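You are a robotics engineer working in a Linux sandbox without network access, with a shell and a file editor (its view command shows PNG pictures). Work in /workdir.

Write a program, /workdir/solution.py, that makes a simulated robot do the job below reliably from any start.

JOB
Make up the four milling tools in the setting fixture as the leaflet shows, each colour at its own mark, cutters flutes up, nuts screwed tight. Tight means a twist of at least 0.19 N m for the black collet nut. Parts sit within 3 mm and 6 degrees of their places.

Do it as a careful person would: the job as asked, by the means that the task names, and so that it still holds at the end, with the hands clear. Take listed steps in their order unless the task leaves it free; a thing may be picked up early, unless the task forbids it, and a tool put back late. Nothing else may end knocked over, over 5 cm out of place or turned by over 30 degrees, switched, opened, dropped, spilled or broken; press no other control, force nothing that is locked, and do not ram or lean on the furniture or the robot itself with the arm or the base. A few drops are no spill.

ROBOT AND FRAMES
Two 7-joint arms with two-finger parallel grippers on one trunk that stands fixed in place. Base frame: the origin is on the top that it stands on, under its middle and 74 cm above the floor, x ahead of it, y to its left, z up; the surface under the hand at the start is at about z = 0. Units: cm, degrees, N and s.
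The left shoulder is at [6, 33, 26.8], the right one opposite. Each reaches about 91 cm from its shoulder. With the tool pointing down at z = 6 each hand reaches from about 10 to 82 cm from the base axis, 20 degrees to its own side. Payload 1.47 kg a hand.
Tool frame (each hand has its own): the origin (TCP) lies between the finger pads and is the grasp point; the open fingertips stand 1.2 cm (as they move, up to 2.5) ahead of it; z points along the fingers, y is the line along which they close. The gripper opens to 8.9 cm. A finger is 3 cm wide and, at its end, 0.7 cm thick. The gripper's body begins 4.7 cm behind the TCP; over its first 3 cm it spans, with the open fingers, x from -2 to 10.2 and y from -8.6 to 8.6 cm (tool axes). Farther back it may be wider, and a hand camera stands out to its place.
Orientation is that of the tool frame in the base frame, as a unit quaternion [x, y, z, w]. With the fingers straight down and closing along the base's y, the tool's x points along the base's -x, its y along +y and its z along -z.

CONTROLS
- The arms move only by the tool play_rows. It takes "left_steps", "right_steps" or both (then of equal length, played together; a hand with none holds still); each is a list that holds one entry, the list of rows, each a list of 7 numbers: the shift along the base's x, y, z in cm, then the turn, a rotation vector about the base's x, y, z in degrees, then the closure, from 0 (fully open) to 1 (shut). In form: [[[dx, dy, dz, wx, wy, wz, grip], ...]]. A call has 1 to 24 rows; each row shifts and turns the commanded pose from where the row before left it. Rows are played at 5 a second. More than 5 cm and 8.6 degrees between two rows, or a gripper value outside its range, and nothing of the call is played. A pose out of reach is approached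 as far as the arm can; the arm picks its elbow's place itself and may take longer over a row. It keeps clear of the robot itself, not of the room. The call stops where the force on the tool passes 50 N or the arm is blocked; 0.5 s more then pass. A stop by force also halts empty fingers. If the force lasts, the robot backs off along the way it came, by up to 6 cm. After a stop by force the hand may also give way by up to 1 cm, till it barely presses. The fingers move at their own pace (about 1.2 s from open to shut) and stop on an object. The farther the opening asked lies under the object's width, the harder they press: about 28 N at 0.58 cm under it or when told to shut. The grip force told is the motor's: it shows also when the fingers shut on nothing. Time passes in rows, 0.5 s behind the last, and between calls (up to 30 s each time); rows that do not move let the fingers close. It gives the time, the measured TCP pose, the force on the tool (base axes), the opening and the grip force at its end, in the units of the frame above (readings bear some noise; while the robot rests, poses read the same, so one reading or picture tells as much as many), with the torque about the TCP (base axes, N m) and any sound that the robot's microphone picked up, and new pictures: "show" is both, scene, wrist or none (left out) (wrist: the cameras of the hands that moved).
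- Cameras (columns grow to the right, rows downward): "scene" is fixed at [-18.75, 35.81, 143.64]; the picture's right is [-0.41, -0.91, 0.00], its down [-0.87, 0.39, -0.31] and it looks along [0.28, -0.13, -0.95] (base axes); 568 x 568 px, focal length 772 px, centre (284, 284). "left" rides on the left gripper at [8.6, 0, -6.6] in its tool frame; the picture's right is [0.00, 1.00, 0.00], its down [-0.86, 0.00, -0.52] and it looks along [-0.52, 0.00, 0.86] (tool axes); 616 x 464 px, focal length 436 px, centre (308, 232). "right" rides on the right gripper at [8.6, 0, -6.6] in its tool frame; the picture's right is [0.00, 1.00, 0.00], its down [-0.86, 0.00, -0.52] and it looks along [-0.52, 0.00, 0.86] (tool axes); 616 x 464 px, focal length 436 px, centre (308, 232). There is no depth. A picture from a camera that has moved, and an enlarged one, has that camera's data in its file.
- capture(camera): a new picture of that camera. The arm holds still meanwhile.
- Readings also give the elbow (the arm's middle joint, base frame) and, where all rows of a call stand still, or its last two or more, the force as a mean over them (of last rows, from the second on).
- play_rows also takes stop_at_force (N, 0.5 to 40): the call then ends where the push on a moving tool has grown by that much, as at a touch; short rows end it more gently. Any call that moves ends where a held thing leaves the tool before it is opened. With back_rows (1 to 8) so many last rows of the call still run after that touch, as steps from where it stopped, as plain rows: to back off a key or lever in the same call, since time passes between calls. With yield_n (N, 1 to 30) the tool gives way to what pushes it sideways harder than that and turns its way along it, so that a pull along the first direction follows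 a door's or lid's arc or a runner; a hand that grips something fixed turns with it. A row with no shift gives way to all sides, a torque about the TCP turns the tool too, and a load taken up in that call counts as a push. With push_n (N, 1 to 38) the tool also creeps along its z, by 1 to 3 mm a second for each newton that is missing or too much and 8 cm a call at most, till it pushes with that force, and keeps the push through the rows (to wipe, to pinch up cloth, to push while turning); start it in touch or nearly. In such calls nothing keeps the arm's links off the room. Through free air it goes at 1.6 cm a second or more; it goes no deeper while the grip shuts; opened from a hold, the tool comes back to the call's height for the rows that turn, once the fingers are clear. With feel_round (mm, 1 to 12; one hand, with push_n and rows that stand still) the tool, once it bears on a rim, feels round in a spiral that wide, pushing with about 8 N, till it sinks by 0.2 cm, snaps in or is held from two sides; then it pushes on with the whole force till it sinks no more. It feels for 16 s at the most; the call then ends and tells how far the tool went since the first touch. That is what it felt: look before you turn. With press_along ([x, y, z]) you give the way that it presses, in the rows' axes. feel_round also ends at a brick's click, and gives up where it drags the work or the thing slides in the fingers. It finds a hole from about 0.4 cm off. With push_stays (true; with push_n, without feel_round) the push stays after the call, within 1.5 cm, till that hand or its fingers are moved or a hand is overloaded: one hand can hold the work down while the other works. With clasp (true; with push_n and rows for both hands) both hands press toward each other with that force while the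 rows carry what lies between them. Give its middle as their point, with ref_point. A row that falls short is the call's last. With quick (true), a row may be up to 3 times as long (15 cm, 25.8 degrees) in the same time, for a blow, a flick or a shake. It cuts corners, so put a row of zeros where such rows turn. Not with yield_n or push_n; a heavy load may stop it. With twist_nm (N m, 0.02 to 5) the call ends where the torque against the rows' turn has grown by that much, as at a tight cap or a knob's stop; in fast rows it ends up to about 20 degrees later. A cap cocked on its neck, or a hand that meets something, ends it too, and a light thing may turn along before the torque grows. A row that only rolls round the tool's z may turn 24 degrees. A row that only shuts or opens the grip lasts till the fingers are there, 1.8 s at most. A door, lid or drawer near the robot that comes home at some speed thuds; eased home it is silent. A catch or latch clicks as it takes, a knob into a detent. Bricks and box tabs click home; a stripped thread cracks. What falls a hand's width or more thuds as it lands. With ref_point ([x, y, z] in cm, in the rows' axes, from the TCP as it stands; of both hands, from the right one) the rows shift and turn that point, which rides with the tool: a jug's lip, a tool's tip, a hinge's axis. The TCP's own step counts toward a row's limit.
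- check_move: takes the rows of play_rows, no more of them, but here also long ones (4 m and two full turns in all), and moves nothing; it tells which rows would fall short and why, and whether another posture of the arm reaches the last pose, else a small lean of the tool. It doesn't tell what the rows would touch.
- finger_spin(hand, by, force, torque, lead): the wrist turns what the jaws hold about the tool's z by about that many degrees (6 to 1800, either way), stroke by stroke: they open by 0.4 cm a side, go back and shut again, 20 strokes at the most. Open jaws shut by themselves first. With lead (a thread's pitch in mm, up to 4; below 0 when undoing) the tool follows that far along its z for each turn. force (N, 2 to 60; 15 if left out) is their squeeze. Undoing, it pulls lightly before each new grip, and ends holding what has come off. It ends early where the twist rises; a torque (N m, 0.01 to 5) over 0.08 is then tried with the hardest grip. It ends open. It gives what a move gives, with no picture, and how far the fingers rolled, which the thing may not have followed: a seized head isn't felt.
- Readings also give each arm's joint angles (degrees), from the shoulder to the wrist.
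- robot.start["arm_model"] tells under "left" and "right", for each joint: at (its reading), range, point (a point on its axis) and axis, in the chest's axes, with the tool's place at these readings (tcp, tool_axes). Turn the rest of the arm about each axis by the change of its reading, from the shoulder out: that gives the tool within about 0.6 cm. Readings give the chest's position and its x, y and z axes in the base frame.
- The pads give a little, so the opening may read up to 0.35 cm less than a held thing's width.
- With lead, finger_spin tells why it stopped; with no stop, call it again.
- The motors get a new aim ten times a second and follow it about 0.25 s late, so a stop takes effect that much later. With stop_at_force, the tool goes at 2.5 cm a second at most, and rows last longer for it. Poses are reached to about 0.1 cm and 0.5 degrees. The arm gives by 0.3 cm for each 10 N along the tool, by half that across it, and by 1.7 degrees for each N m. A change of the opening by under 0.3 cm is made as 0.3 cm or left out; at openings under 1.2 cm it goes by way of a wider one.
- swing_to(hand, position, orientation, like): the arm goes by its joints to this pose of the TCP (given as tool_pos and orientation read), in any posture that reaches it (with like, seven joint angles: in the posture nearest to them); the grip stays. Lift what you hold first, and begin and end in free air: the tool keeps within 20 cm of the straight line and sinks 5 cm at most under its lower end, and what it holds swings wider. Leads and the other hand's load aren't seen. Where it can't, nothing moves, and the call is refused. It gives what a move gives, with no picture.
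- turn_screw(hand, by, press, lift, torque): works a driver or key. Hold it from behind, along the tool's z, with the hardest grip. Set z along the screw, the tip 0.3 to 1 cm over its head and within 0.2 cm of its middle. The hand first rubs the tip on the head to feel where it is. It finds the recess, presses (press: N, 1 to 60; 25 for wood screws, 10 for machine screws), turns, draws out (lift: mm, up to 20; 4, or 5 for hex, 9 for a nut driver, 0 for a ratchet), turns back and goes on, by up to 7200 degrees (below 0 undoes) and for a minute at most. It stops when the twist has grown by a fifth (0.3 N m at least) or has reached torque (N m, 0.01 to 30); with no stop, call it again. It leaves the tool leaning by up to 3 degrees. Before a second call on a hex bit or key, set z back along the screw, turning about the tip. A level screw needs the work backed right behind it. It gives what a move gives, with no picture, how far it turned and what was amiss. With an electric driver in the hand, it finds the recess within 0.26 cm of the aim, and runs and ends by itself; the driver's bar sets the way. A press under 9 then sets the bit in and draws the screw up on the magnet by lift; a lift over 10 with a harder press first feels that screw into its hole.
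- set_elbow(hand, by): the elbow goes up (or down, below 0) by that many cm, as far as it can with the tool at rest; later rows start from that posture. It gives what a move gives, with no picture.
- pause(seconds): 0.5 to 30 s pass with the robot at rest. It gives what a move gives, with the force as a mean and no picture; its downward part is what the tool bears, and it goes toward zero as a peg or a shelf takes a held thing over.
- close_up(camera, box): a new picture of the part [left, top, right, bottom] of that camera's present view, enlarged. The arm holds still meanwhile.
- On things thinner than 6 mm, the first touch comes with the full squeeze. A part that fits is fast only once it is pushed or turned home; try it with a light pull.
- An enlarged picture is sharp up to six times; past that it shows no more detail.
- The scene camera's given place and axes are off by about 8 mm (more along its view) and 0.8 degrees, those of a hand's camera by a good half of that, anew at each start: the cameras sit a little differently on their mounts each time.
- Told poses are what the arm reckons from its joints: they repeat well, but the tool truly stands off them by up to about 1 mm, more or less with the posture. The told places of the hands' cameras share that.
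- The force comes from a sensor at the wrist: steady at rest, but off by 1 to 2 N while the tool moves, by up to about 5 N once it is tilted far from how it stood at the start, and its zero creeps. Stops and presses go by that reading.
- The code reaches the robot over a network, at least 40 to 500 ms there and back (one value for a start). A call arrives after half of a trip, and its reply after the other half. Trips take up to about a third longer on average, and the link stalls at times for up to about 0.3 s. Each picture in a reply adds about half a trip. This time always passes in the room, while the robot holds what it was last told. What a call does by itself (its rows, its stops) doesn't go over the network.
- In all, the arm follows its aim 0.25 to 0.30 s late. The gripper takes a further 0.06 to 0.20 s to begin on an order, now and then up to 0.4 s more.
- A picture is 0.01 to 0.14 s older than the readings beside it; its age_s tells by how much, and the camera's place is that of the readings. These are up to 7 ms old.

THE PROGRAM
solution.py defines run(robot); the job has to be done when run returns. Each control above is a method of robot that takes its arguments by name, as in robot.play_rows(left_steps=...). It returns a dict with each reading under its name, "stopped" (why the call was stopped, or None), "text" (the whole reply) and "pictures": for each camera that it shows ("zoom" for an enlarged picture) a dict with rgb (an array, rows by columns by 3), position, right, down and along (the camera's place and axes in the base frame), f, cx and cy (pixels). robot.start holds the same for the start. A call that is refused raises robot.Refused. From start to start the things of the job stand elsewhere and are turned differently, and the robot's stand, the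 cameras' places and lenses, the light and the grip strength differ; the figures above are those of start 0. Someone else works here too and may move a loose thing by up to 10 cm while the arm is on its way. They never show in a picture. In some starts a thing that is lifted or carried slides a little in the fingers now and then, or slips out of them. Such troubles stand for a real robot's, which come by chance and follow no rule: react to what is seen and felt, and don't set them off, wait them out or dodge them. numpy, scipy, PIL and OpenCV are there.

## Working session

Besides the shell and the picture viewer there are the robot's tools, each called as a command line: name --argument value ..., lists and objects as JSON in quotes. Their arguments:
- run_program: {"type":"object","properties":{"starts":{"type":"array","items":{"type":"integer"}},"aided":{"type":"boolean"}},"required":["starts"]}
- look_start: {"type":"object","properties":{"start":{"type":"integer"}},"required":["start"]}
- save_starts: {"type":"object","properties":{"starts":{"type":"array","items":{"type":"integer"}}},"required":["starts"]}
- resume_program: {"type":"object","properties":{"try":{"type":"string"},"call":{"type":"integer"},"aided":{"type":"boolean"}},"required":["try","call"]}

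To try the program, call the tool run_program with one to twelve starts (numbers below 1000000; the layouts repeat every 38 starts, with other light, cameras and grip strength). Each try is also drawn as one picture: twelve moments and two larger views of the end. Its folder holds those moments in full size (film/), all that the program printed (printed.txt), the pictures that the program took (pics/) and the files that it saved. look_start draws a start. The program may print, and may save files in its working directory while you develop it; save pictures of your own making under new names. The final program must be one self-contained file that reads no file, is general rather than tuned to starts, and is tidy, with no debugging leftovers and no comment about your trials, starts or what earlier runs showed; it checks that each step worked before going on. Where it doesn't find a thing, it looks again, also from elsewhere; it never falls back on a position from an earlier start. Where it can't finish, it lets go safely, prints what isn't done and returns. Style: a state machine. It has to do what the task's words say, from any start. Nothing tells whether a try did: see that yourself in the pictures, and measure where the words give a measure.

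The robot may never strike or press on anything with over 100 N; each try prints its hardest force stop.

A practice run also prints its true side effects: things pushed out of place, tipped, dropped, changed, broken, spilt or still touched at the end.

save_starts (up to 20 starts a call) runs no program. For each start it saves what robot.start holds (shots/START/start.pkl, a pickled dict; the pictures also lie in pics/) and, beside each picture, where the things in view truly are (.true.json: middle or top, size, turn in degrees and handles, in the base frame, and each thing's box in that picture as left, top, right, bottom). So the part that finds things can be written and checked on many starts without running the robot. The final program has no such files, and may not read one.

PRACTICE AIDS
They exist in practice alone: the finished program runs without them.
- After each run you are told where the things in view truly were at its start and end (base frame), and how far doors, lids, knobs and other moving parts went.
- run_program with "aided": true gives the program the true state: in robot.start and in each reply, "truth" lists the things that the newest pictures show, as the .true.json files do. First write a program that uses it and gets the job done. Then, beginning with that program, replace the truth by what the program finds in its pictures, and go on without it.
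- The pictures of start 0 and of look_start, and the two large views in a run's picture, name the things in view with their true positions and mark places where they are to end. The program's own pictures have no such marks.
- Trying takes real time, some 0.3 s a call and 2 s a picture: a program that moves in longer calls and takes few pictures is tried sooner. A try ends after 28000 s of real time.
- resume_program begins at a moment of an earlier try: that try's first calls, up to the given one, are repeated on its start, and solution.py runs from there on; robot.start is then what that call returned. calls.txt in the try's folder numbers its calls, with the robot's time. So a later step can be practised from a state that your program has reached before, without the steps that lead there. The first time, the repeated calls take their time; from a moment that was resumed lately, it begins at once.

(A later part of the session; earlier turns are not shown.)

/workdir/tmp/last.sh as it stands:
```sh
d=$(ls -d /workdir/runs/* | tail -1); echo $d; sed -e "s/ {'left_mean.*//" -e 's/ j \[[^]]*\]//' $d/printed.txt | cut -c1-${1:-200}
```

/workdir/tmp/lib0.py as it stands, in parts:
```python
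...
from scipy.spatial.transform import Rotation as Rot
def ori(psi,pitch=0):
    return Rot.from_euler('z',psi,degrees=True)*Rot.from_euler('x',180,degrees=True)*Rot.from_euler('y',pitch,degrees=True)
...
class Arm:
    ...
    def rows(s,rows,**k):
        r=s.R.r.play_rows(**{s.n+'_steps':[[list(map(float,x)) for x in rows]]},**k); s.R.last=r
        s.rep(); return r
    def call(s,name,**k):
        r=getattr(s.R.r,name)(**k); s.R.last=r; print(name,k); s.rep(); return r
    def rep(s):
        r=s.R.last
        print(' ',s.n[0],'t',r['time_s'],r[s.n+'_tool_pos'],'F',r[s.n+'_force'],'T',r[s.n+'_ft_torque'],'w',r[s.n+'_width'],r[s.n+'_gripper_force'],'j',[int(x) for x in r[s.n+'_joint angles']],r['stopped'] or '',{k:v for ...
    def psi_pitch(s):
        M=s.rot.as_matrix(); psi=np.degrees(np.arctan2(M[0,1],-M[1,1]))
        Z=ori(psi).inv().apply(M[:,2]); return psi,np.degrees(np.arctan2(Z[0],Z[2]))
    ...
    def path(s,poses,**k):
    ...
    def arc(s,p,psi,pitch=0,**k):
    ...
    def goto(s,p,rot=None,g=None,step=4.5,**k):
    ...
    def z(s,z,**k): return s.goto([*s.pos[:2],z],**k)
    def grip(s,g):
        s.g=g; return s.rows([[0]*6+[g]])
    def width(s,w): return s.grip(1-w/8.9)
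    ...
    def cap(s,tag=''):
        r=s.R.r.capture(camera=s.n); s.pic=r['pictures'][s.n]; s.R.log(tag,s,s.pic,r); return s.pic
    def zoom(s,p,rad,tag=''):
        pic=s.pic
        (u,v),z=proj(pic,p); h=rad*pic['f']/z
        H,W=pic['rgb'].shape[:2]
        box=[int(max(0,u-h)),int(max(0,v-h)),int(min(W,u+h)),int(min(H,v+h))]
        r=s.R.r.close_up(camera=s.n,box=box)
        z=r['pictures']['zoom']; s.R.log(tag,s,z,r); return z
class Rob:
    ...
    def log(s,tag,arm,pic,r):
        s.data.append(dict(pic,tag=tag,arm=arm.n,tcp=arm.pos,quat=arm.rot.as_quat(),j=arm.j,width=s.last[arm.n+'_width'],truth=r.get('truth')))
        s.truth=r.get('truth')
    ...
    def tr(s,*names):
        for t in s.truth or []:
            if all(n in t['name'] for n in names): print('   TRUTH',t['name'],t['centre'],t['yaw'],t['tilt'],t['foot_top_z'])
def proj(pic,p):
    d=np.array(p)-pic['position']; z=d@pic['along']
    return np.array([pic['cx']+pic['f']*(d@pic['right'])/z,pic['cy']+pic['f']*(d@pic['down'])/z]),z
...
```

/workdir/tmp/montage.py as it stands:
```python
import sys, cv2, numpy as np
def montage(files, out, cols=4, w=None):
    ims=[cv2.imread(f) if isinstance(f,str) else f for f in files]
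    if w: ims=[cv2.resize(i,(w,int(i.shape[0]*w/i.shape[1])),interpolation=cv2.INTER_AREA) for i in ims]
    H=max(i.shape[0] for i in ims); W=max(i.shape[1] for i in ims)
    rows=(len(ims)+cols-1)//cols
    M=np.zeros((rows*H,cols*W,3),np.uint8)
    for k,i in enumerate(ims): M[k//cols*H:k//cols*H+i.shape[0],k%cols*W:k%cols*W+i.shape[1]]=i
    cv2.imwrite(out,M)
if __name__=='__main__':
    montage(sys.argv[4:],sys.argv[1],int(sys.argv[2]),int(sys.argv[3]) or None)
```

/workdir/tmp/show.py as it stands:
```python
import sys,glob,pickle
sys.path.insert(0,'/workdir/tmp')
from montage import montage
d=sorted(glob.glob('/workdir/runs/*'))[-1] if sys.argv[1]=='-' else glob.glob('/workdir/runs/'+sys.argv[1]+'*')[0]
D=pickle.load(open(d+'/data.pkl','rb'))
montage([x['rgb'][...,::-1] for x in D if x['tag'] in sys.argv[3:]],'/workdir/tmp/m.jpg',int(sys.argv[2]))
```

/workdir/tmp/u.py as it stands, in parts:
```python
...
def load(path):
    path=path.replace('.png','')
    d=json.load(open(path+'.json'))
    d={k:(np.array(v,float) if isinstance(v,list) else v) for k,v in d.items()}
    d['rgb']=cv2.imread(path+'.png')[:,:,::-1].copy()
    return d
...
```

```bash
cd /workdir; sh tmp/last.sh | grep -v "^  [lr] t.*[0-9] *$" ; sh tmp/last.sh | grep -E "w [0-9.]+ [12][0-9]" | cut -c1-110 | head -8;  python3 tmp/show.py - 4 sidez
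```

```text
/workdir/runs/006_start0
pause {'seconds': 0.5}
  l t 15.4 [29.33, 10.9, 23.06] F [0.1, 0.0, -4.5] T [-0.01, 0.0, 0.0] w 3.6 28.0  {'left hand out of reach, approached as far as the arm can': 'row 11 (row 11: the arm would meet the other arm; short
  l t 16.2 [29.34, 10.94, 22.88] F [0.2, 0.4, -4.6] T [-0.07, 0.01, 0.01] w 3.6 28.4  {'left hand out of reach, approached as far as the arm can': 'row 1 (row 1: the arm would meet the other arm; shor
   TRUTH green tool holder [29.3, 11.0, 17.4] -89.0 1 [11.4, 23.4]
  r t 17.2 [38.73, 5.53, 33.21] F [-0.2, 0.0, -0.1] T [0.01, -0.02, -0.01] w 8.88 0.0  {'right hand out of reach, approached as far as the arm can': 'row 1 (row 1: the arm would meet the other arm; sh
  r t 18.0 [38.73, 5.53, 33.21] F [-0.1, -0.2, -0.1] T [0.03, -0.01, 0.0] w 8.88 0.1  {'right hand out of reach, approached as far as the arm can': 'row 1 (row 1: the arm would meet the other arm; sho
  r t 18.8 [38.73, 5.53, 33.21] F [0.0, -0.1, 0.0] T [0.02, 0.0, 0.0] w 8.88 0.1  {'right hand out of reach, approached as far as the arm can': 'row 1 (row 1: the arm would meet the other arm; short b
  r t 19.5 [38.73, 5.53, 33.21] F [-0.1, -0.1, -0.1] T [0.02, -0.01, 0.0] w 8.88 0.1  {'right hand out of reach, approached as far as the arm can': 'row 1 (row 1: the arm would meet the other arm; sho
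  l t 25.3 [29.23, 10.92, 13.69] F [-1.0, -0.3, -4.6] T [-0.01, 0.07, -0.01] w 3.6 27.9 stopped in row 6 (left hand): the force on the tool changed by as much as was asked; the commanded pose now lies
   TRUTH green tool holder [29.2, 10.7, 8.2] -89.0 5 [2.0, 14.4]
   TRUTH green tool holder [29.0, 10.5, 6.8] -91.0 0 [0.8, 12.8]
  l t 31.7 [27.96, 15.92, 29.08] F [-3.4, -2.3, 0.8] T [0.08, -0.22, -0.14] w 5.44 0.0 stopped in row 11 (right hand): the force on the tool passed its limit at 67 N (the readings are from after the s
  r t 32.7 [39.02, 7.25, 32.04] F [1.1, 0.2, 0.1] T [0.06, 0.04, -0.04] w 8.88 0.0 stopped in row 1 (left hand): the arm was blocked (hand on the other arm); the commanded pose is now the measured one
  r t 38.1 [35.79, -11.57, 23.52] F [0.0, 0.0, -0.2] T [0.0, 0.0, 0.0] w 8.88 0.1  {'hardest press of base, trunk or arm so far': '77 N', 'stops so far': '2, the hardest at 67 N'}
  r t 40.3 [33.12, -16.84, 20.48] F [0.2, 0.4, 0.1] T [-0.05, 0.02, 0.0] w 8.88 0.0  {'hardest press of base, trunk or arm so far': '77 N', 'stops so far': '2, the hardest at 67 N'}
  r t 43.1 [33.15, -16.82, 11.03] F [0.1, 0.1, -0.3] T [-0.01, 0.02, -0.01] w 4.2 0.1  {'hardest press of base, trunk or arm so far': '77 N', 'stops so far': '2, the hardest at 67 N'}
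  r t 46.0 [33.32, -16.89, 5.46] F [0.1, -0.1, -0.2] T [0.02, 0.01, 0.0] w 4.2 0.0  {'hardest press of base, trunk or arm so far': '77 N', 'stops so far': '2, the hardest at 67 N'}
  r t 49.1 [33.34, -16.93, 20.08] F [0.4, 0.0, -0.7] T [0.0, 0.06, -0.01] w 2.48 28.1  {'hardest press of base, trunk or arm so far': '77 N', 'stops so far': '2, the hardest at 67 N'}
  r t 51.5 [31.63, 4.9, 19.99] F [0.0, -0.1, -0.9] T [0.03, -0.01, -0.01] w 2.48 27.9  {'right hand out of reach, approached as far as the arm can': 'row 9 (row 9: the arm would meet the other arm; sh
  r t 52.3 [31.62, 4.87, 19.97] F [0.1, -0.3, -0.7] T [0.05, 0.02, -0.01] w 2.48 27.7  {'right hand out of reach, approached as far as the arm can': 'row 1 (row 1: the arm would meet the other arm; sh
   TRUTH green collet [31.7, 4.9, 16.8] -20.0 0 [15.1, 18.5]
  r t 57.1 [31.65, 4.86, 13.95] F [0.1, -0.2, -0.7] T [0.04, 0.02, -0.01] w 2.48 27.4  {'hardest press of base, trunk or arm so far': '77 N', 'stops so far': '2, the hardest at 67 N'}
   TRUTH green collet [31.7, 4.9, 10.8] -20.0 0 [9.1, 12.5]
  r t 59.4 [31.6, 4.84, 19.97] F [0.1, -0.3, -0.4] T [0.03, 0.02, -0.01] w 4.2 0.1  {'hardest press of base, trunk or arm so far': '77 N', 'stops so far': '2, the hardest at 67 N'}
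   TRUTH green collet [31.7, 4.9, 9.5] -21.0 0 [7.8, 11.2]
  r t 61.8 [43.32, -25.56, 19.97] F [-0.4, -0.2, -0.2] T [0.01, -0.02, 0.0] w 4.2 0.0  {'hardest press of base, trunk or arm so far': '77 N', 'stops so far': '2, the hardest at 67 N'}
  r t 64.0 [43.34, -25.47, 14.04] F [-0.3, -0.2, 0.0] T [0.04, -0.05, 0.0] w 3.0 0.1  {'hardest press of base, trunk or arm so far': '77 N', 'stops so far': '2, the hardest at 67 N'}
  r t 66.8 [43.32, -25.51, 8.78] F [0.0, -0.1, 0.0] T [0.02, 0.0, 0.0] w 3.0 0.1  {'hardest press of base, trunk or arm so far': '77 N', 'stops so far': '2, the hardest at 67 N'}
  r t 70.1 [43.31, -25.49, 24.0] F [0.2, -0.1, -0.8] T [0.01, 0.03, -0.01] w 1.0 28.3  {'hardest press of base, trunk or arm so far': '77 N', 'stops so far': '2, the hardest at 67 N'}
  r t 72.5 [34.24, 4.66, 23.96] F [0.0, -0.1, -0.5] T [0.02, 0.0, -0.01] w 1.0 27.8  {'right hand out of reach, approached as far as the arm can': 'row 9 (row 9: the arm would meet the other arm; shor
  r t 73.3 [34.2, 4.78, 23.95] F [0.0, -0.2, -0.5] T [0.03, -0.01, 0.0] w 1.0 27.5  {'right hand out of reach, approached as far as the arm can': 'row 1 (row 1: the arm would meet the other arm; short
   TRUTH green milling cutter [34.3, 4.8, 20.0] -14.0 0 [16.0, 24.0]
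  r t 78.9 [34.2, 4.7, 17.04] F [0.1, -0.1, -0.5] T [0.01, 0.02, 0.01] w 1.0 27.8  {'hardest press of base, trunk or arm so far': '77 N', 'stops so far': '2, the hardest at 67 N'}
  r t 79.7 [34.22, 4.69, 16.71] F [0.2, -0.1, -0.4] T [0.01, 0.02, 0.0] w 1.0 27.7  {'hardest press of base, trunk or arm so far': '77 N', 'stops so far': '2, the hardest at 67 N'}
   TRUTH green milling cutter [34.3, 4.7, 12.8] -14.0 0 [8.8, 16.8]
  r t 82.2 [34.15, 4.69, 23.97] F [-0.2, -0.2, -0.2] T [0.02, -0.02, 0.0] w 2.95 0.1  {'hardest press of base, trunk or arm so far': '77 N', 'stops so far': '2, the hardest at 67 N'}
   TRUTH green tool holder [29.0, 10.5, 6.8] -91.0 0 [0.8, 12.8]
   TRUTH green collet [31.7, 4.9, 9.5] -21.0 0 [7.8, 11.2]
   TRUTH green milling cutter [34.3, 4.7, 4.0] -14.0 0 [0.0, 8.0]
  r t 84.8 [22.12, -14.19, 22.08] F [0.0, 0.0, -0.3] T [0.0, 0.0, -0.01] w 2.95 0.1  {'hardest press of base, trunk or arm so far': '77 N', 'stops so far': '2, the hardest at 67 N'}
  r t 87.4 [22.05, -14.23, 10.06] F [-0.1, -0.2, -0.1] T [0.02, -0.01, 0.0] w 6.48 0.0  {'hardest press of base, trunk or arm so far': '77 N', 'stops so far': '2, the hardest at 67 N'}
  r t 91.0 [22.05, -14.3, 2.99] F [0.3, 0.1, -0.3] T [0.0, 0.04, 0.0] w 6.48 0.0  {'hardest press of base, trunk or arm so far': '77 N', 'stops so far': '2, the hardest at 67 N'}
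  r t 95.6 [22.03, -14.38, 24.94] F [0.1, 0.0, -1.0] T [-0.01, 0.02, -0.01] w 4.2 27.1  {'hardest press of base, trunk or arm so far': '77 N', 'stops so far': '2, the hardest at 67 N'}
  r t 98.6 [28.42, 3.8, 24.87] F [0.4, -7.2, -1.2] T [0.63, 0.02, -0.65] w 4.2 27.0  {'right hand out of reach, approached as far as the arm can': 'row 12 (row 12: the arm would meet the other arm; sh
  r t 99.3 [28.43, 3.81, 24.88] F [0.4, -7.1, -1.1] T [0.63, 0.03, -0.65] w 4.2 27.3  {'right hand out of reach, approached as far as the arm can': 'row 1 (row 1: the arm would meet the other arm; sho
   TRUTH black collet nut [17.3, -1.0, 1.3] 100.0 0 [0.0, 2.6]
   TRUTH black collet nut [14.1, -10.2, 1.3] 103.0 0 [0.0, 2.6]
   TRUTH black collet nut [28.5, 3.9, 23.2] -149.0 1 [21.8, 24.6]
   TRUTH black collet nut [17.0, -28.8, 1.3] 58.0 0 [0.0, 2.6]
  r t 101.2 [28.4, 3.94, 24.15] F [0.0, -1.8, -1.6] T [0.14, -0.02, -0.04] w 4.2 27.5 stopped in row 5 (right hand): the force on the tool changed by as much as was asked (hand on the other arm); the 
   TRUTH black collet nut [17.3, -1.0, 1.3] 100.0 0 [0.0, 2.6]
   TRUTH black collet nut [14.1, -10.2, 1.3] 103.0 0 [0.0, 2.6]
   TRUTH black collet nut [28.4, 4.1, 22.5] -149.0 2 [21.1, 23.9]
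   TRUTH black collet nut [17.0, -28.8, 1.3] 58.0 0 [0.0, 2.6]
  l t 10.1 [33.47, 47.14, 12.27] F [0.1, 0.1, 0.2] T [0.05, 0.07, -0.02] w 3.6 28.0 
  l t 11.6 [33.37, 47.07, 22.91] F [0.0, -0.1, -4.6] T [0.01, -0.01, 0.0] w 3.6 27.9  
  l t 12.7 [33.4, 47.11, 22.93] F [0.0, -0.1, -4.5] T [0.01, -0.01, -0.01] w 3.6 27.8 
  l t 15.4 [29.33, 10.9, 23.06] F [0.1, 0.0, -4.5] T [-0.01, 0.0, 0.0] w 3.6 28.0  {'left hand out of reach, a
  l t 16.2 [29.34, 10.94, 22.88] F [0.2, 0.4, -4.6] T [-0.07, 0.01, 0.01] w 3.6 28.4  {'left hand out of reach
  l t 23.5 [29.28, 10.9, 15.06] F [-0.9, -1.5, -4.8] T [-0.09, 0.05, -0.01] w 3.6 27.8  
  l t 25.3 [29.23, 10.92, 13.69] F [-1.0, -0.3, -4.6] T [-0.01, 0.07, -0.01] w 3.6 27.9 stopped in row 6 (left
  r t 47.4 [33.33, -16.89, 5.46] F [0.3, 0.0, -0.1] T [0.01, 0.0, 0.0] w 2.48 28.1 
```

View /workdir/tmp/m.jpg

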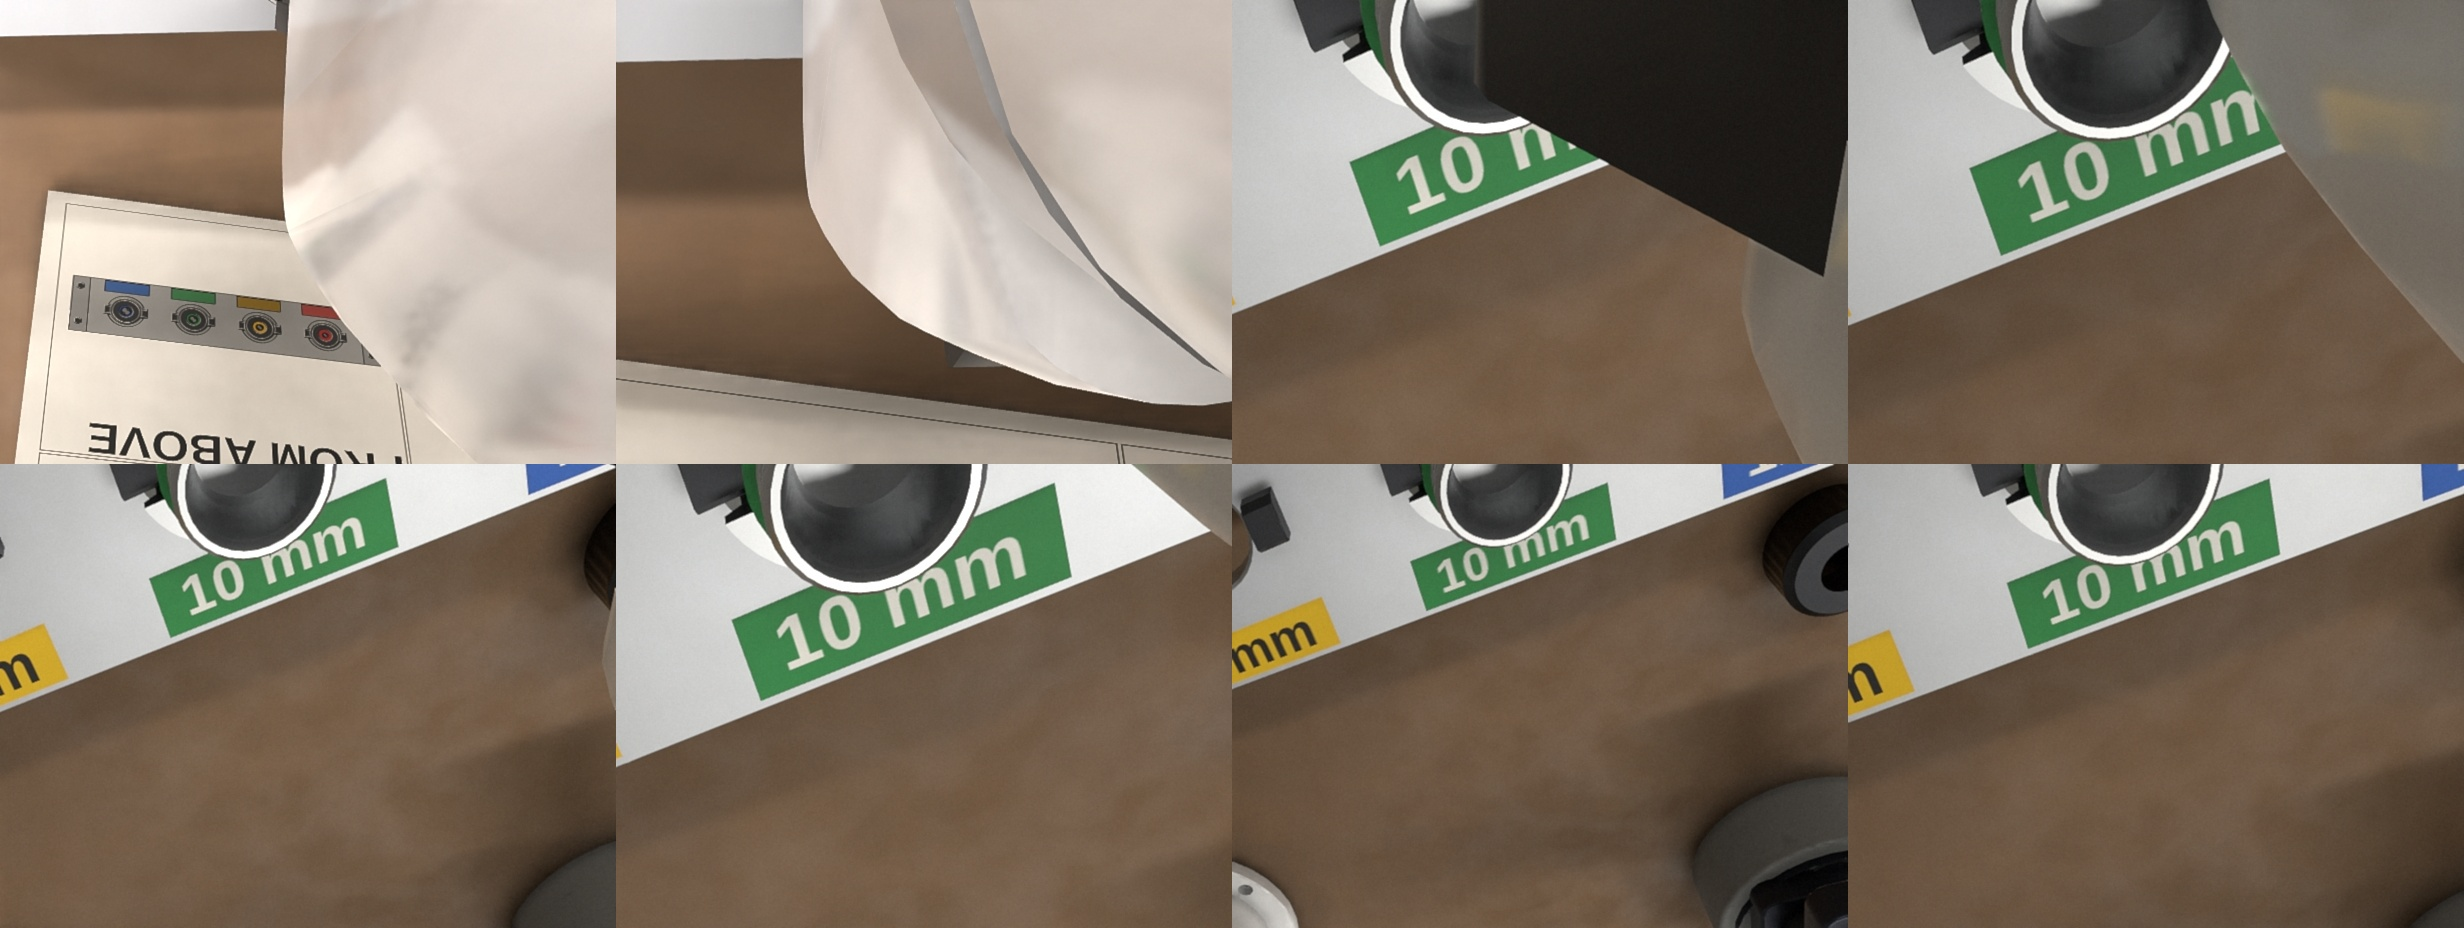

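```bash
cd /workdir; python3 - <<'E'
s=open('tmp/lib0.py').read()
a=s.index("        print(' ',s.n[0]"); b=s.index("    def psi_pitch")
s=s[:a]+'''        ex={k[:60]:str(v)[:150] for k,v in r.items() if k not in s.R.keys and not any(w in k for w in ('allow','mean force','so far','stopped in'))}
        f=lambda v:','.join('%g'%x for x in v)
        print(' ',s.n[0],r['time_s'],f(r[s.n+'_tool_pos']),'psi%.0f'%s.psi_pitch()[0],'F',f(r[s.n+'_force']),'T',f(r[s.n+'_ft_torque']),'w',r[s.n+'_width'],r[s.n+'_gripper_force'],(r['stopped'] or '')[:110],ex or '')
        if 'out of reach' in r['text']: raise RuntimeError('reach')
'''+s[b:]
s=s.replace("def ori(","LOG=open('log.txt','w')\n_print=print\ndef print(*a): _print(*a,file=LOG,flush=True)\ndef ori(",1)
s=s.replace("if all(n in t['name'] for n in names):","if all(n in t['name'] for n in names) and t['centre'][2]>1.4:")
open('tmp/lib0.py','w').write(s)
E
cat tmp/lib0.py > solution.py; cat >> solution.py <<'E'
def main(R,L,Rr,robot):
    H=np.array([29,10.5]); S=robot.start['pictures']['scene']
    def side(z):
        (u,v),_=proj(S,[*H,z]); r=robot.close_up(camera='scene',box=[int(u-47),int(v-47),int(u+48),int(v+48)]); R.log('sidez',L,r['pictures']['zoom'],r)
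    Rr.arc([35,-40,33],0)
    L.arc([33.4,47.1,20],2); L.cap('pre'); L.zoom([33.4,47.1,11],4,'prez')
    L.width(5.5); L.goto([33.4,47.1,12.2],ori(2),step=3); L.goto([33.4,47.1,12.2],ori(2))
    L.grip(1); L.cap('held0')
    L.z(23,step=3)
    L.arc([*H,23],-90); L.goto([*H,21.5],ori(-90)); L.cap('held'); R.tr('green','holder')
    side(15)
    L.goto([*H,15],stop_at_force=4); L.z(11.5,step=.3,stop_at_force=6)
    side(11); R.tr('green','holder')
    L.width(5.5); L.z(20); L.cap('post'); L.zoom([*H,12],3,'postz'); R.tr('green','holder')
    L.z(30); L.arc([42,42,34],0)
    A=Rr; H=H+[0,-0.08]
    A.arc([33.3,-16.9,20],-90); A.width(4.2); A.z(11); A.cap('pre'); A.goto([33.3,-16.9,5.5],ori(-90),step=2,stop_at_force=5); A.grip(1); A.cap('held0')
    A.z(20,step=3); A.arc([*H,20],0); A.goto([*H,18.5],ori(0)); A.cap('held'); side(14); R.tr('green','collet')
    A.goto([*H,14],step=.3,stop_at_force=6); R.tr('green','collet')
    A.width(4.2); A.z(20); A.cap('post'); side(14); R.tr('green','collet')
    A.arc([43.3,-25.5,20],-76); A.width(3); A.z(14); A.cap('pre'); A.goto([43.3,-25.5,8.8],ori(-76),step=2,stop_at_force=5); A.grip(1); A.cap('held0')
    A.z(24,step=3); A.arc([*H,24],0); A.goto([*H,22.5],ori(0)); A.cap('held'); side(17); R.tr('green','cutter')
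    A.goto([*H,16.4],step=.3,stop_at_force=6); A.cap('in'); R.tr('green','cutter')
    A.width(3); A.z(24); A.cap('post'); side(15); R.tr('green')
    A.arc([22,-14.3,22],-30); A.width(6.5); A.z(10); A.cap('pre'); A.goto([22,-14.3,3.0],ori(-30),step=2,stop_at_force=5); A.grip(1); A.cap('held0')
    A.z(25,step=3); A.arc([*H,25],60); A.goto([*H,23],ori(60)); A.cap('held'); side(17); R.tr('nut')
    A.goto([*H,13],step=.45,stop_at_force=6); side(15); A.cap('in'); R.tr('nut')
E
echo 'd=$(ls -d /workdir/runs/* | tail -1); echo $d; cut -c1-${1:-250} $d/log.txt' > tmp/last.sh
```

```text
(no output)
```

run_program --starts '[38]' --aided true

```text
start 38: the program ran to its end; ended at 104 s after 73 calls; force stops 0; side effects: tool nut2 is still touched; picture: runs/007_start38/film.png
truly, at the start (base frame, cm): red tool holder middle [30.1, 55.5, 6.8], turned -43.0 degrees; red collet middle [33.1, -22.3, 2.3], turned -92.0 degrees; red milling cutter middle [44.6, -30.8, 4.8], turned -76.0 degrees; yellow tool holder middle [21.7, 52.2, 6.8], turned -108.0 degrees; yellow collet middle [32.8, -33.1, 2.3], turned -92.0 degrees; yellow milling cutter middle [42.0, -20.3, 4.8], turned -76.0 degrees; green tool holder middle [33.4, 47.1, 6.8], turned 2.0 degrees; green collet middle [33.3, -16.9, 2.3], turned -92.0 degrees; green milling cutter middle [43.3, -25.5, 4.8], turned -76.0 degrees; blue tool holder middle [25.0, 43.8, 6.8], turned -58.0 degrees; blue collet middle [33.0, -27.7, 2.3], turned -92.0 degrees; blue milling cutter middle [40.7, -15.1, 4.8], turned -76.0 degrees; black collet nut middle [17.3, -1.0, 1.3], turned 100.0 degrees; black collet nut middle [14.1, -10.2, 1.3], turned 103.0 degrees; black collet nut middle [22.0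, -14.3, 1.3], turned 121.0 degrees; holder stand middle [27.5, 49.7, 3.9], turned -68.0 degrees
truly, at the end (base frame, cm): red tool holder middle [30.1, 55.5, 6.8], turned -43.0 degrees; red collet middle [33.1, -22.3, 2.3], turned -92.0 degrees; yellow tool holder middle [21.7, 52.2, 6.8], turned -108.0 degrees; yellow collet middle [32.8, -33.1, 2.3], turned -92.0 degrees; green tool holder middle [29.0, 10.5, 6.8], turned -90.0 degrees; green collet middle [29.0, 10.5, 12.3], turned 0.0 degrees; green milling cutter middle [29.0, 10.4, 14.6], turned 2.0 degrees; blue tool holder middle [25.0, 43.8, 6.8], turned -58.0 degrees; blue collet middle [33.0, -27.7, 2.3], turned -92.0 degrees; black collet nut middle [17.3, -1.0, 1.3], turned 100.0 degrees; black collet nut middle [14.1, -10.2, 1.3], turned 103.0 degrees; black collet nut middle [29.0, 10.5, 13.5], turned -149.0 degrees; leaflet middle [52.8, 22.7, 13.3], turned -99.0 degrees; holder stand middle [27.5, 49.6, 3.9], turned -68.0 degrees; collet block middle [33.0, -25.0, 0.9], turned -92.0 degrees; cutter block middle [42.6, -22.9, 1.4], turned -76.0 degrees
```

```bash
cd /workdir; sh tmp/last.sh | grep -E "TRUTH|w [0-9.]+ [1-3][0-9]|stop|\{"; tail -3 runs/007*/calls.txt; python3 - <<'E'
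import sys,glob,pickle
sys.path.insert(0,'/workdir/tmp')
from montage import montage
D=pickle.load(open(glob.glob('/workdir/runs/007*')[0]+'/data.pkl','rb'))
montage([x['rgb'][:,150:420,::-1] for x in D if x['tag']=='sidez'],'/workdir/tmp/m.jpg',8)
montage([x['rgb'][:,130:490,::-1] for x in D if x['tag'] in('pre','held','post','in')],'/workdir/tmp/m2.jpg',5)
E
```

```text
  l 15.9 33.42,47.13,12.2 psi2 F -0.1,0.4,-0.2 T -0.07,-0.08,0 w 3.6 21.7  
  l 17.6 33.4,47.09,22.97 psi2 F -0.2,0,-4.9 T 0,-0.03,0 w 3.6 21.7  
  l 21.3 29.11,10.55,22.91 psi-90 F -0.1,0.3,-4.9 T -0.05,-0.03,0 w 3.6 21.0  
  l 22.9 28.93,10.48,21.63 psi-90 F -0.4,-0.1,-4.7 T 0.01,-0.06,0 w 3.6 21.7  
   TRUTH green tool holder [28.9, 10.5, 16.2] -90.0 1 [10.2, 22.2]
  l 26.6 28.99,10.52,15.01 psi-90 F -0.4,0.3,-4.9 T -0.05,-0.06,0.01 w 3.6 22.1  
  l 29.7 29.04,10.49,12.2 psi-90 F -0.5,0.3,-3.5 T -0.05,-0.05,0 w 3.6 22.0 stopped in row 12 (left hand): the force on the tool changed by as much as was asked; the commanded pose now l 
   TRUTH green tool holder [29.0, 10.5, 6.8] -90.0 0 [0.8, 12.8]
   TRUTH green tool holder [29.0, 10.5, 6.8] -90.0 0 [0.8, 12.8]
  r 46.9 33.36,-16.94,5.48 psi-90 F -0.5,-0.5,0.6 T 0.02,-0.02,-0.01 w 2.48 21.9  
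  r 48.9 33.29,-16.93,19.94 psi-90 F -0.1,-0.2,-0.9 T 0.03,-0.02,0.01 w 2.48 21.5  
  r 51.7 28.96,10.52,20.1 psi-0 F -0.2,0,-0.5 T 0.01,-0.03,-0.01 w 2.48 22.0  
  r 52.6 29.09,10.35,18.54 psi0 F -0.3,-0.1,-0.4 T 0.02,-0.04,0 w 2.48 21.8  
   TRUTH green collet [29.1, 10.3, 15.3] -2.0 0 [13.6, 17.0]
  r 56.3 29.01,10.4,15.49 psi0 F -0.2,0,1.1 T 0.06,-0.01,0.01 w 2.48 21.6 stopped in row 13 (right hand): the force on the tool changed by as much as was asked; the commanded pose now  
   TRUTH green collet [29.1, 10.3, 15.3] -2.0 0 [13.6, 17.0]
   TRUTH green collet [29.0, 10.4, 12.3] -2.0 0 [10.6, 14.0]
  r 68.7 43.26,-25.43,8.83 psi-76 F 0.1,-0.2,0.4 T 0.03,0.04,-0.01 w 0.99 21.4  
  r 70.9 43.28,-25.49,23.98 psi-76 F 0,0.1,-0.5 T 0,-0.01,0 w 0.99 21.9  
  r 73.6 28.98,10.47,23.98 psi0 F -0.1,0.1,0 T 0.01,0,0.01 w 0.99 21.6  
  r 74.5 29.02,10.38,22.52 psi0 F -0.3,0.1,-0.1 T 0.01,-0.03,0 w 0.99 22.2  
   TRUTH green milling cutter [29.2, 10.4, 18.5] 0.0 0 [14.5, 22.5]
  r 78.8 29.02,10.43,18.63 psi0 F -0.8,0.1,0.6 T -0.01,-0.02,-0.01 w 0.99 21.8 stopped in row 16 (right hand): the force on the tool changed by as much as was asked; the commanded pose now  
   TRUTH green milling cutter [29.1, 10.4, 14.6] 0.0 1 [10.6, 18.6]
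   TRUTH green tool holder [29.0, 10.5, 6.8] -90.0 0 [0.8, 12.8]
   TRUTH green collet [29.1, 10.4, 12.3] 0.0 0 [10.6, 14.0]
   TRUTH green milling cutter [29.1, 10.4, 14.6] 0.0 0 [10.6, 18.6]
  r 92.3 22.04,-14.31,3 psi-30 F -0.4,-0.1,0.6 T 0,-0.08,0.02 w 4.19 21.2  
  r 94.8 21.96,-14.37,24.94 psi-30 F 0,0,-1 T 0,0,-0.01 w 4.19 22.0  
  r 97.7 29.04,10.58,25.07 psi60 F -0.5,0,-1.1 T 0.01,-0.07,-0.01 w 4.19 21.7  
  r 98.5 29.01,10.35,23.01 psi60 F -0.5,-0.3,-1 T 0.05,-0.08,0 w 4.19 21.6  
   TRUTH black collet nut [29.0, 10.3, 21.3] -149.0 0 [20.0, 22.7]
  r 103.6 29.04,10.44,15.16 psi60 F -1,2.6,-0.3 T 0.01,-0.05,0.01 w 4.19 21.5 stopped in row 20 (right hand): the force on the tool changed by as much as was asked; the commanded pose now  
   TRUTH black collet nut [29.0, 10.5, 13.5] -149.0 0 [12.2, 14.8]
71 103.6 s play_rows
72 103.8 s close_up
73 104.0 s capture
```

View /workdir/tmp/m.jpg

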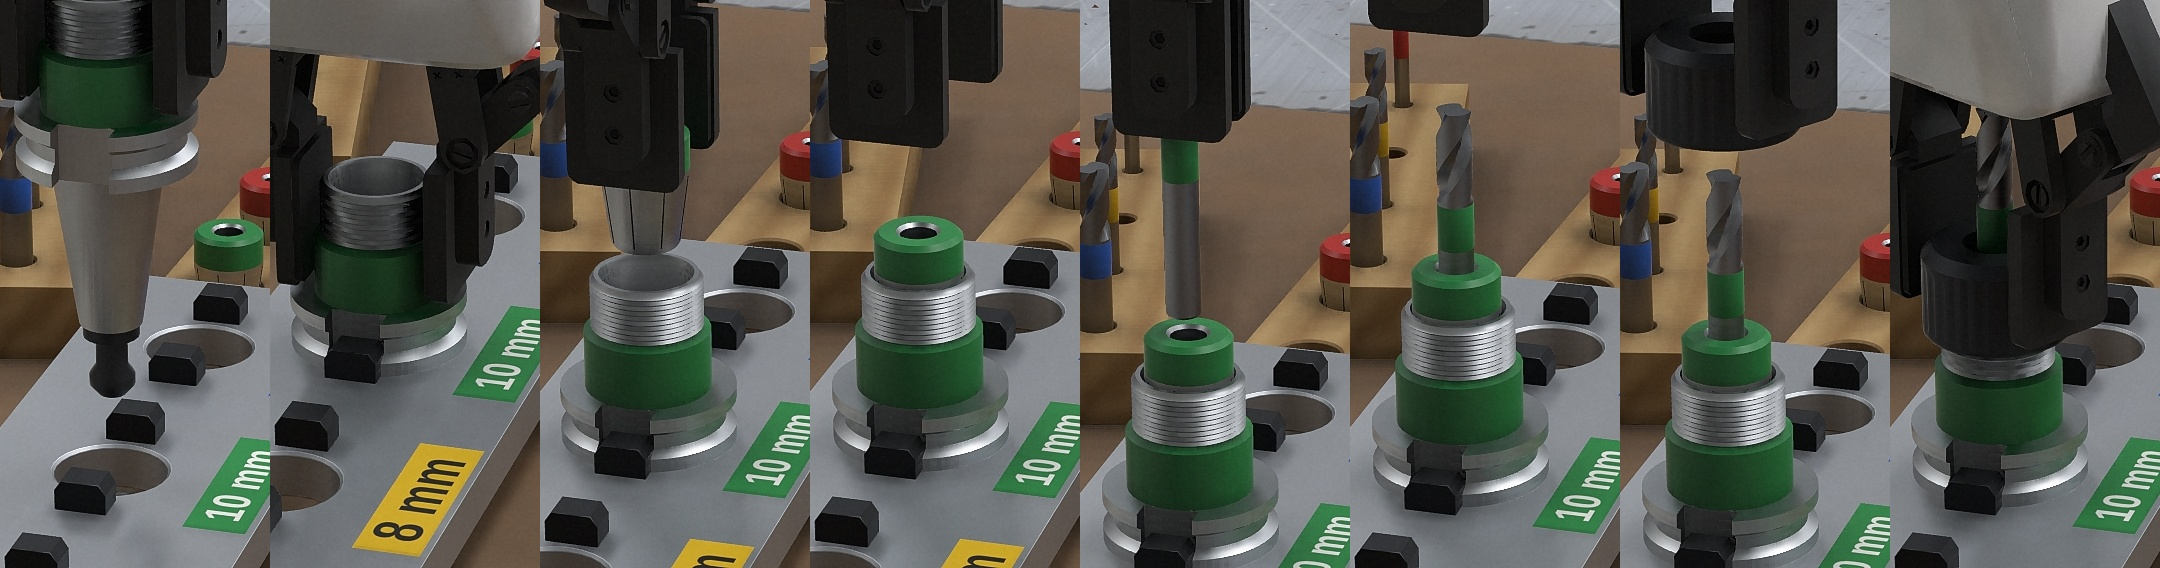

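View /workdir/tmp/m2.jpg

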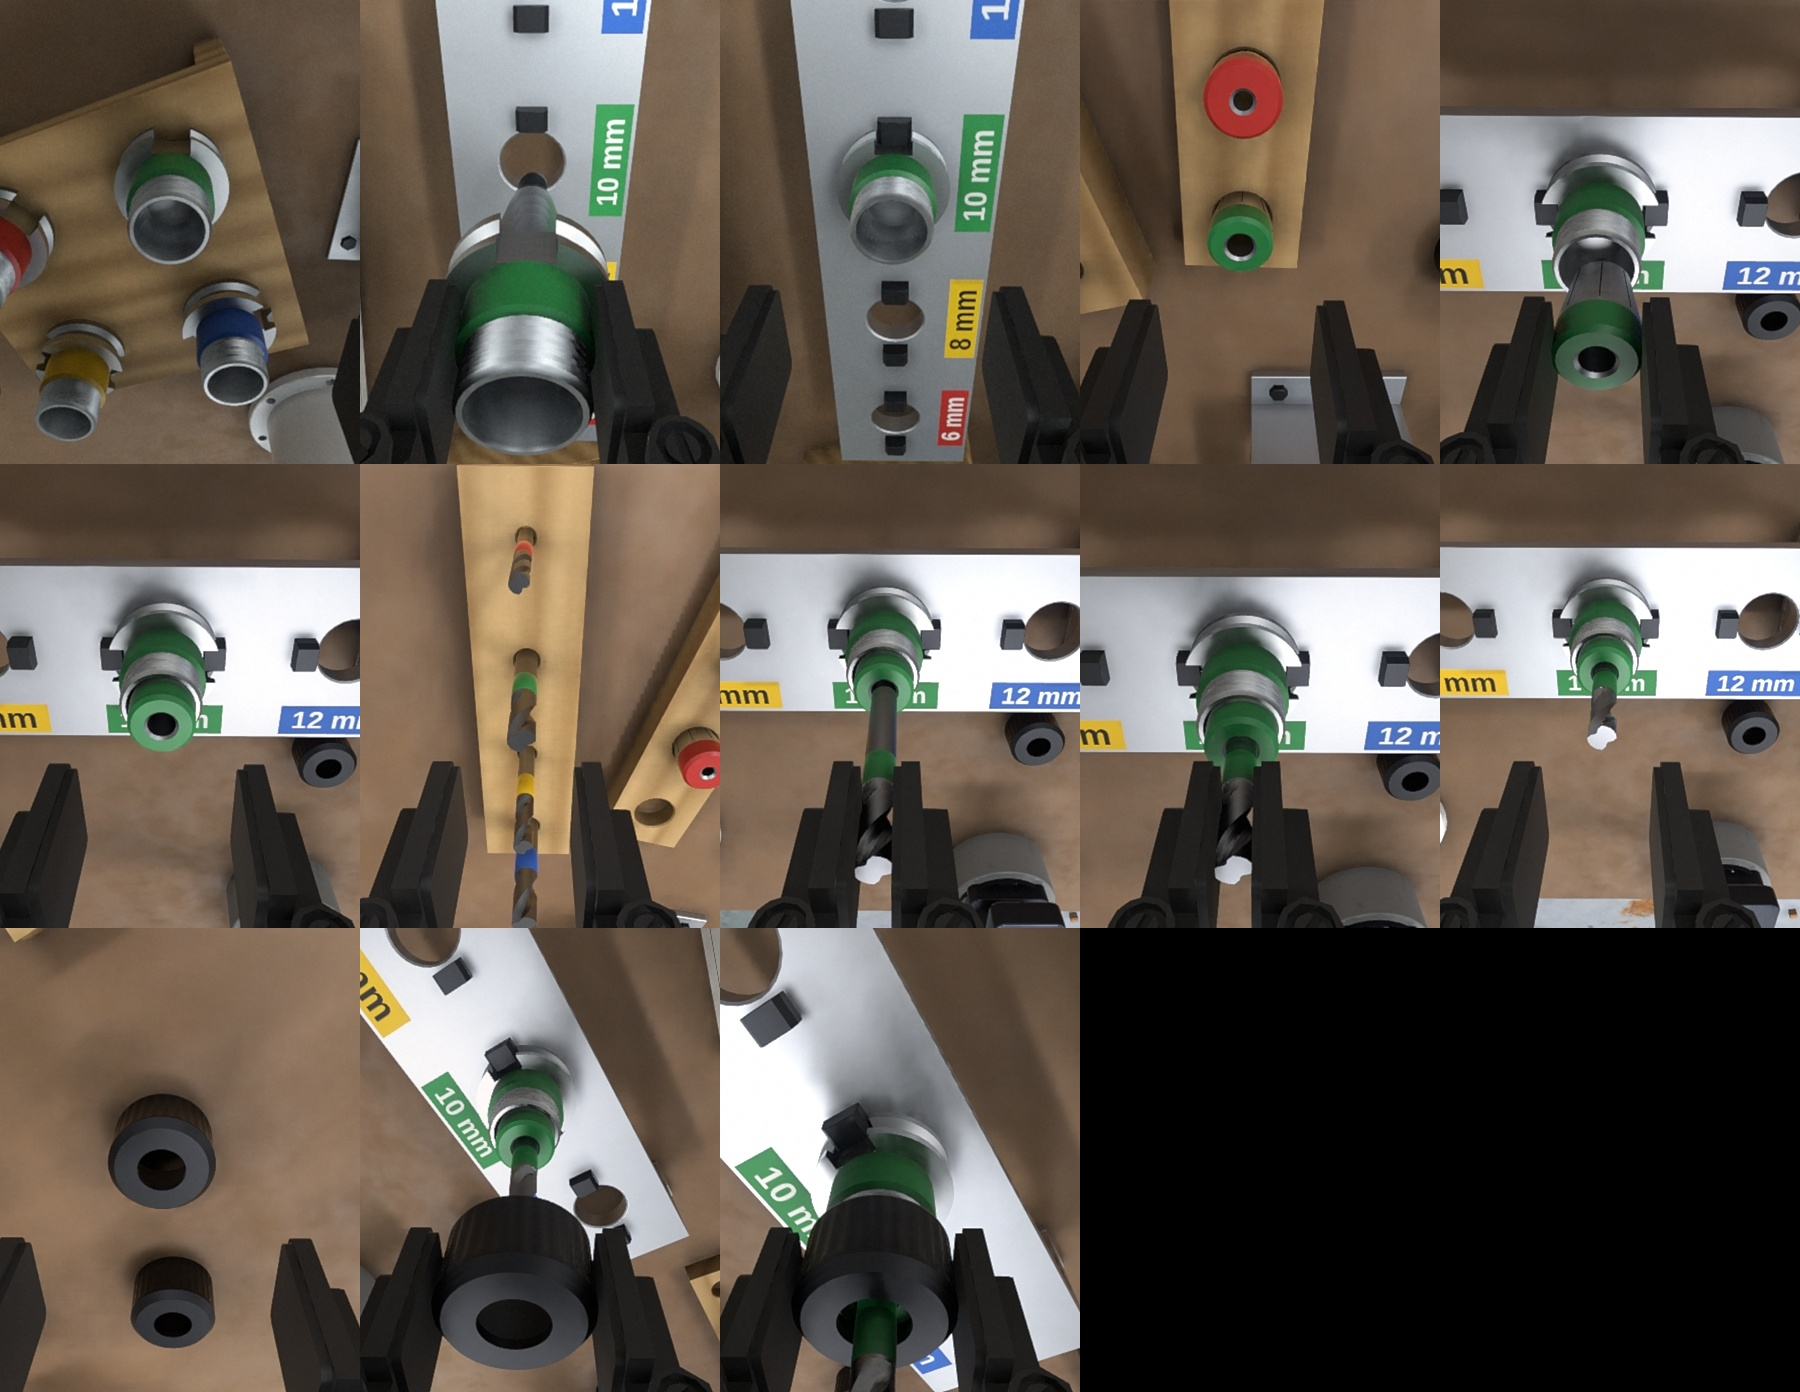

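```bash
cd /workdir; cat tmp/lib0.py > solution.py; cat >> solution.py <<'E'
def main(R,L,Rr,robot):
    A=Rr; A.g=1
    for i in range(3):
        r=A.call('finger_spin',hand='right',by=1800,force=20,torque=0.3,lead=1.5)
        print([l for l in r['text'].split('\n') if not l.startswith(('left_','right_','chest'))])
        A.cap('spin'); R.tr('nut'); R.tr('green')
        if 'twist' in r['text']: break
    A.grip(1)
    for i in range(6):
        A.rows([[0,0,0,0,0,-1.5,1]]*2+[[0,0,0,0,0,0,1]]*2)
    A.cap('spin'); R.tr('nut'); R.tr('green')
E
```

```text
(no output)
```

resume_program --try "007_start38" --call 73 --aided true

```text
start 38: the program ran to its end; ended at 205 s after 12 calls; force stops 0; side effects: tool nut2 is still touched; picture: runs/008_start38/film.png
truly, at the start (base frame, cm): red tool holder middle [30.1, 55.5, 6.8], turned -43.0 degrees; red collet middle [33.1, -22.3, 2.3], turned -92.0 degrees; red milling cutter middle [44.6, -30.8, 4.8], turned -76.0 degrees; yellow tool holder middle [21.7, 52.2, 6.8], turned -108.0 degrees; yellow collet middle [32.8, -33.1, 2.3], turned -92.0 degrees; yellow milling cutter middle [42.0, -20.3, 4.8], turned -76.0 degrees; green tool holder middle [33.4, 47.1, 6.8], turned 2.0 degrees; green collet middle [33.3, -16.9, 2.3], turned -92.0 degrees; green milling cutter middle [43.3, -25.5, 4.8], turned -76.0 degrees; blue tool holder middle [25.0, 43.8, 6.8], turned -58.0 degrees; blue collet middle [33.0, -27.7, 2.3], turned -92.0 degrees; blue milling cutter middle [40.7, -15.1, 4.8], turned -76.0 degrees; black collet nut middle [17.3, -1.0, 1.3], turned 100.0 degrees; black collet nut middle [14.1, -10.2, 1.3], turned 103.0 degrees; black collet nut middle [22.0, -14.3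, 1.3], turned 121.0 degrees; holder stand middle [27.5, 49.7, 3.9], turned -68.0 degrees
truly, at the end (base frame, cm): red tool holder middle [30.1, 55.5, 6.8], turned -43.0 degrees; red collet middle [33.1, -22.3, 2.3], turned -92.0 degrees; yellow tool holder middle [21.7, 52.2, 6.8], turned -108.0 degrees; yellow collet middle [32.8, -33.1, 2.3], turned -92.0 degrees; green tool holder middle [29.0, 10.5, 6.8], turned -91.0 degrees; green collet middle [29.0, 10.5, 12.3], turned -1.0 degrees; green milling cutter middle [29.0, 10.4, 14.6], turned 1.0 degrees; blue tool holder middle [25.0, 43.8, 6.8], turned -58.0 degrees; blue collet middle [33.0, -27.7, 2.3], turned -92.0 degrees; black collet nut middle [17.3, -1.0, 1.3], turned 100.0 degrees; black collet nut middle [14.1, -10.2, 1.3], turned 103.0 degrees; black collet nut middle [29.0, 10.5, 13.0], turned -150.0 degrees; leaflet middle [52.8, 22.7, 13.3], turned -99.0 degrees; holder stand middle [27.5, 49.6, 3.9], turned -68.0 degrees; collet block middle [33.0, -25.0, 0.9], turned -92.0 degrees; cutter block middle [42.6, -22.9, 1.4], turned -76.0 degrees
```

```bash
cd /workdir; sh tmp/last.sh 600
```

```text
/workdir/runs/008_start38
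finger_spin {'hand': 'right', 'by': 1800, 'force': 20, 'torque': 0.3, 'lead': 1.5}
  r 169.1 29.09,10.51,14.74 psi-90 F -0.4,0.1,0.1 T -0.02,-0.04,0 w 6.35 0.2  {'fingers rolled': '1050.0', 'strokes': '7'}
['time_s: 169.1', 'fingers rolled: 1050.0', 'strokes: 7']
   TRUTH black collet nut [29.0, 10.5, 13.0] -118.0 0 [11.7, 14.3]
   TRUTH green tool holder [29.0, 10.5, 6.8] -91.0 0 [0.8, 12.8]
   TRUTH green collet [29.0, 10.5, 12.3] -1.0 0 [10.6, 14.0]
   TRUTH green milling cutter [29.0, 10.4, 14.6] 1.0 0 [10.6, 18.6]
finger_spin {'hand': 'right', 'by': 1800, 'force': 20, 'torque': 0.3, 'lead': 1.5}
  r 193.3 29.02,10.49,14.8 psi109 F -0.3,0.4,0.4 T -0.06,-0.04,-0.01 w 6.32 0.1 the twist at the wrist rose to the torque asked for {'fingers rolled': '37.0', 'strokes': '2'}
['time_s: 193.3', 'fingers rolled: 37.0', 'strokes: 2', 'stopped: the twist at the wrist rose to the torque asked for']
   TRUTH black collet nut [29.0, 10.5, 13.0] -146.0 0 [11.7, 14.3]
   TRUTH green tool holder [29.0, 10.5, 6.8] -89.0 0 [0.8, 12.8]
   TRUTH green collet [29.0, 10.5, 12.3] 2.0 0 [10.6, 14.0]
   TRUTH green milling cutter [29.0, 10.4, 14.6] 4.0 0 [10.6, 18.6]
  r 195.8 29.02,10.49,14.79 psi109 F -0.4,0.4,0.3 T -0.07,-0.06,0 w 4.03 21.4  
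  r 197.2 29.02,10.5,14.79 psi106 F -0.1,0.2,0.2 T -0.03,-0.04,0.05 w 4.03 21.1  
  r 198.7 29.03,10.45,14.8 psi104 F 0.2,-1.7,0.6 T -0.05,-0.05,0.52 w 4.09 21.6  
  r 200.2 29.01,10.52,14.79 psi101 F 0.2,1.1,0.5 T 0.07,-0.03,0.49 w 4.12 21.8  
  r 201.6 29.03,10.44,14.78 psi98 F -0.6,-1.7,0.8 T 0.03,-0.07,0.42 w 4.15 21.9  
  r 203.3 29.02,10.54,14.78 psi94 F 0.6,1.5,0.3 T 0.03,0.01,0.34 w 4.15 22.2  
  r 204.8 29.03,10.55,14.75 psi91 F -0.2,2.6,0.6 T 0.03,-0.04,0.28 w 4.19 21.6  
   TRUTH black collet nut [29.0, 10.5, 13.0] -150.0 0 [11.7, 14.3]
   TRUTH green tool holder [29.0, 10.5, 6.8] -91.0 0 [0.8, 12.8]
   TRUTH green collet [29.0, 10.5, 12.3] -1.0 0 [10.6, 14.0]
   TRUTH green milling cutter [29.0, 10.4, 14.6] 1.0 0 [10.6, 18.6]
```

```bash
cd /workdir; cat tmp/lib0.py > solution.py; cat >> solution.py <<'E'
def main(R,L,Rr,robot):
    A=Rr; A.g=1; t0=time.time()
    op=1-5.0/8.9
    def roll(a,g,step=24,**k):
        n=int(np.ceil(abs(a)/step)); r=A.rows([[0,0,0,0,0,a/n,g]]*n,**k); print('    ',A.j,r.get("right joints allow a turn about the tool's z of"),time.time()-t0); return r
    roll(-150,1,push_n=4,twist_nm=0.15)
    A.cap('spin'); R.tr('nut')
    for i in range(3):
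        A.grip(op); roll(300,op); A.grip(1); roll(-300 if i<2 else -240,1,push_n=2,twist_nm=0.15)
        A.cap('spin'); R.tr('nut')
    A.grip(op); roll(240,op); A.grip(1)
    for i in range(14):
        r=A.rows([[0,0,0,0,0,-5,1]]*2+[[0,0,0,0,0,0,1]]*1)
        if r['right_ft_torque'][2]>0.35: break
    A.cap('spin'); R.tr('nut'); R.tr('green')
    A.grip(op); A.z(25); A.cap('spin'); R.tr('nut'); R.tr('green')
E
```

```text
(no output)
```

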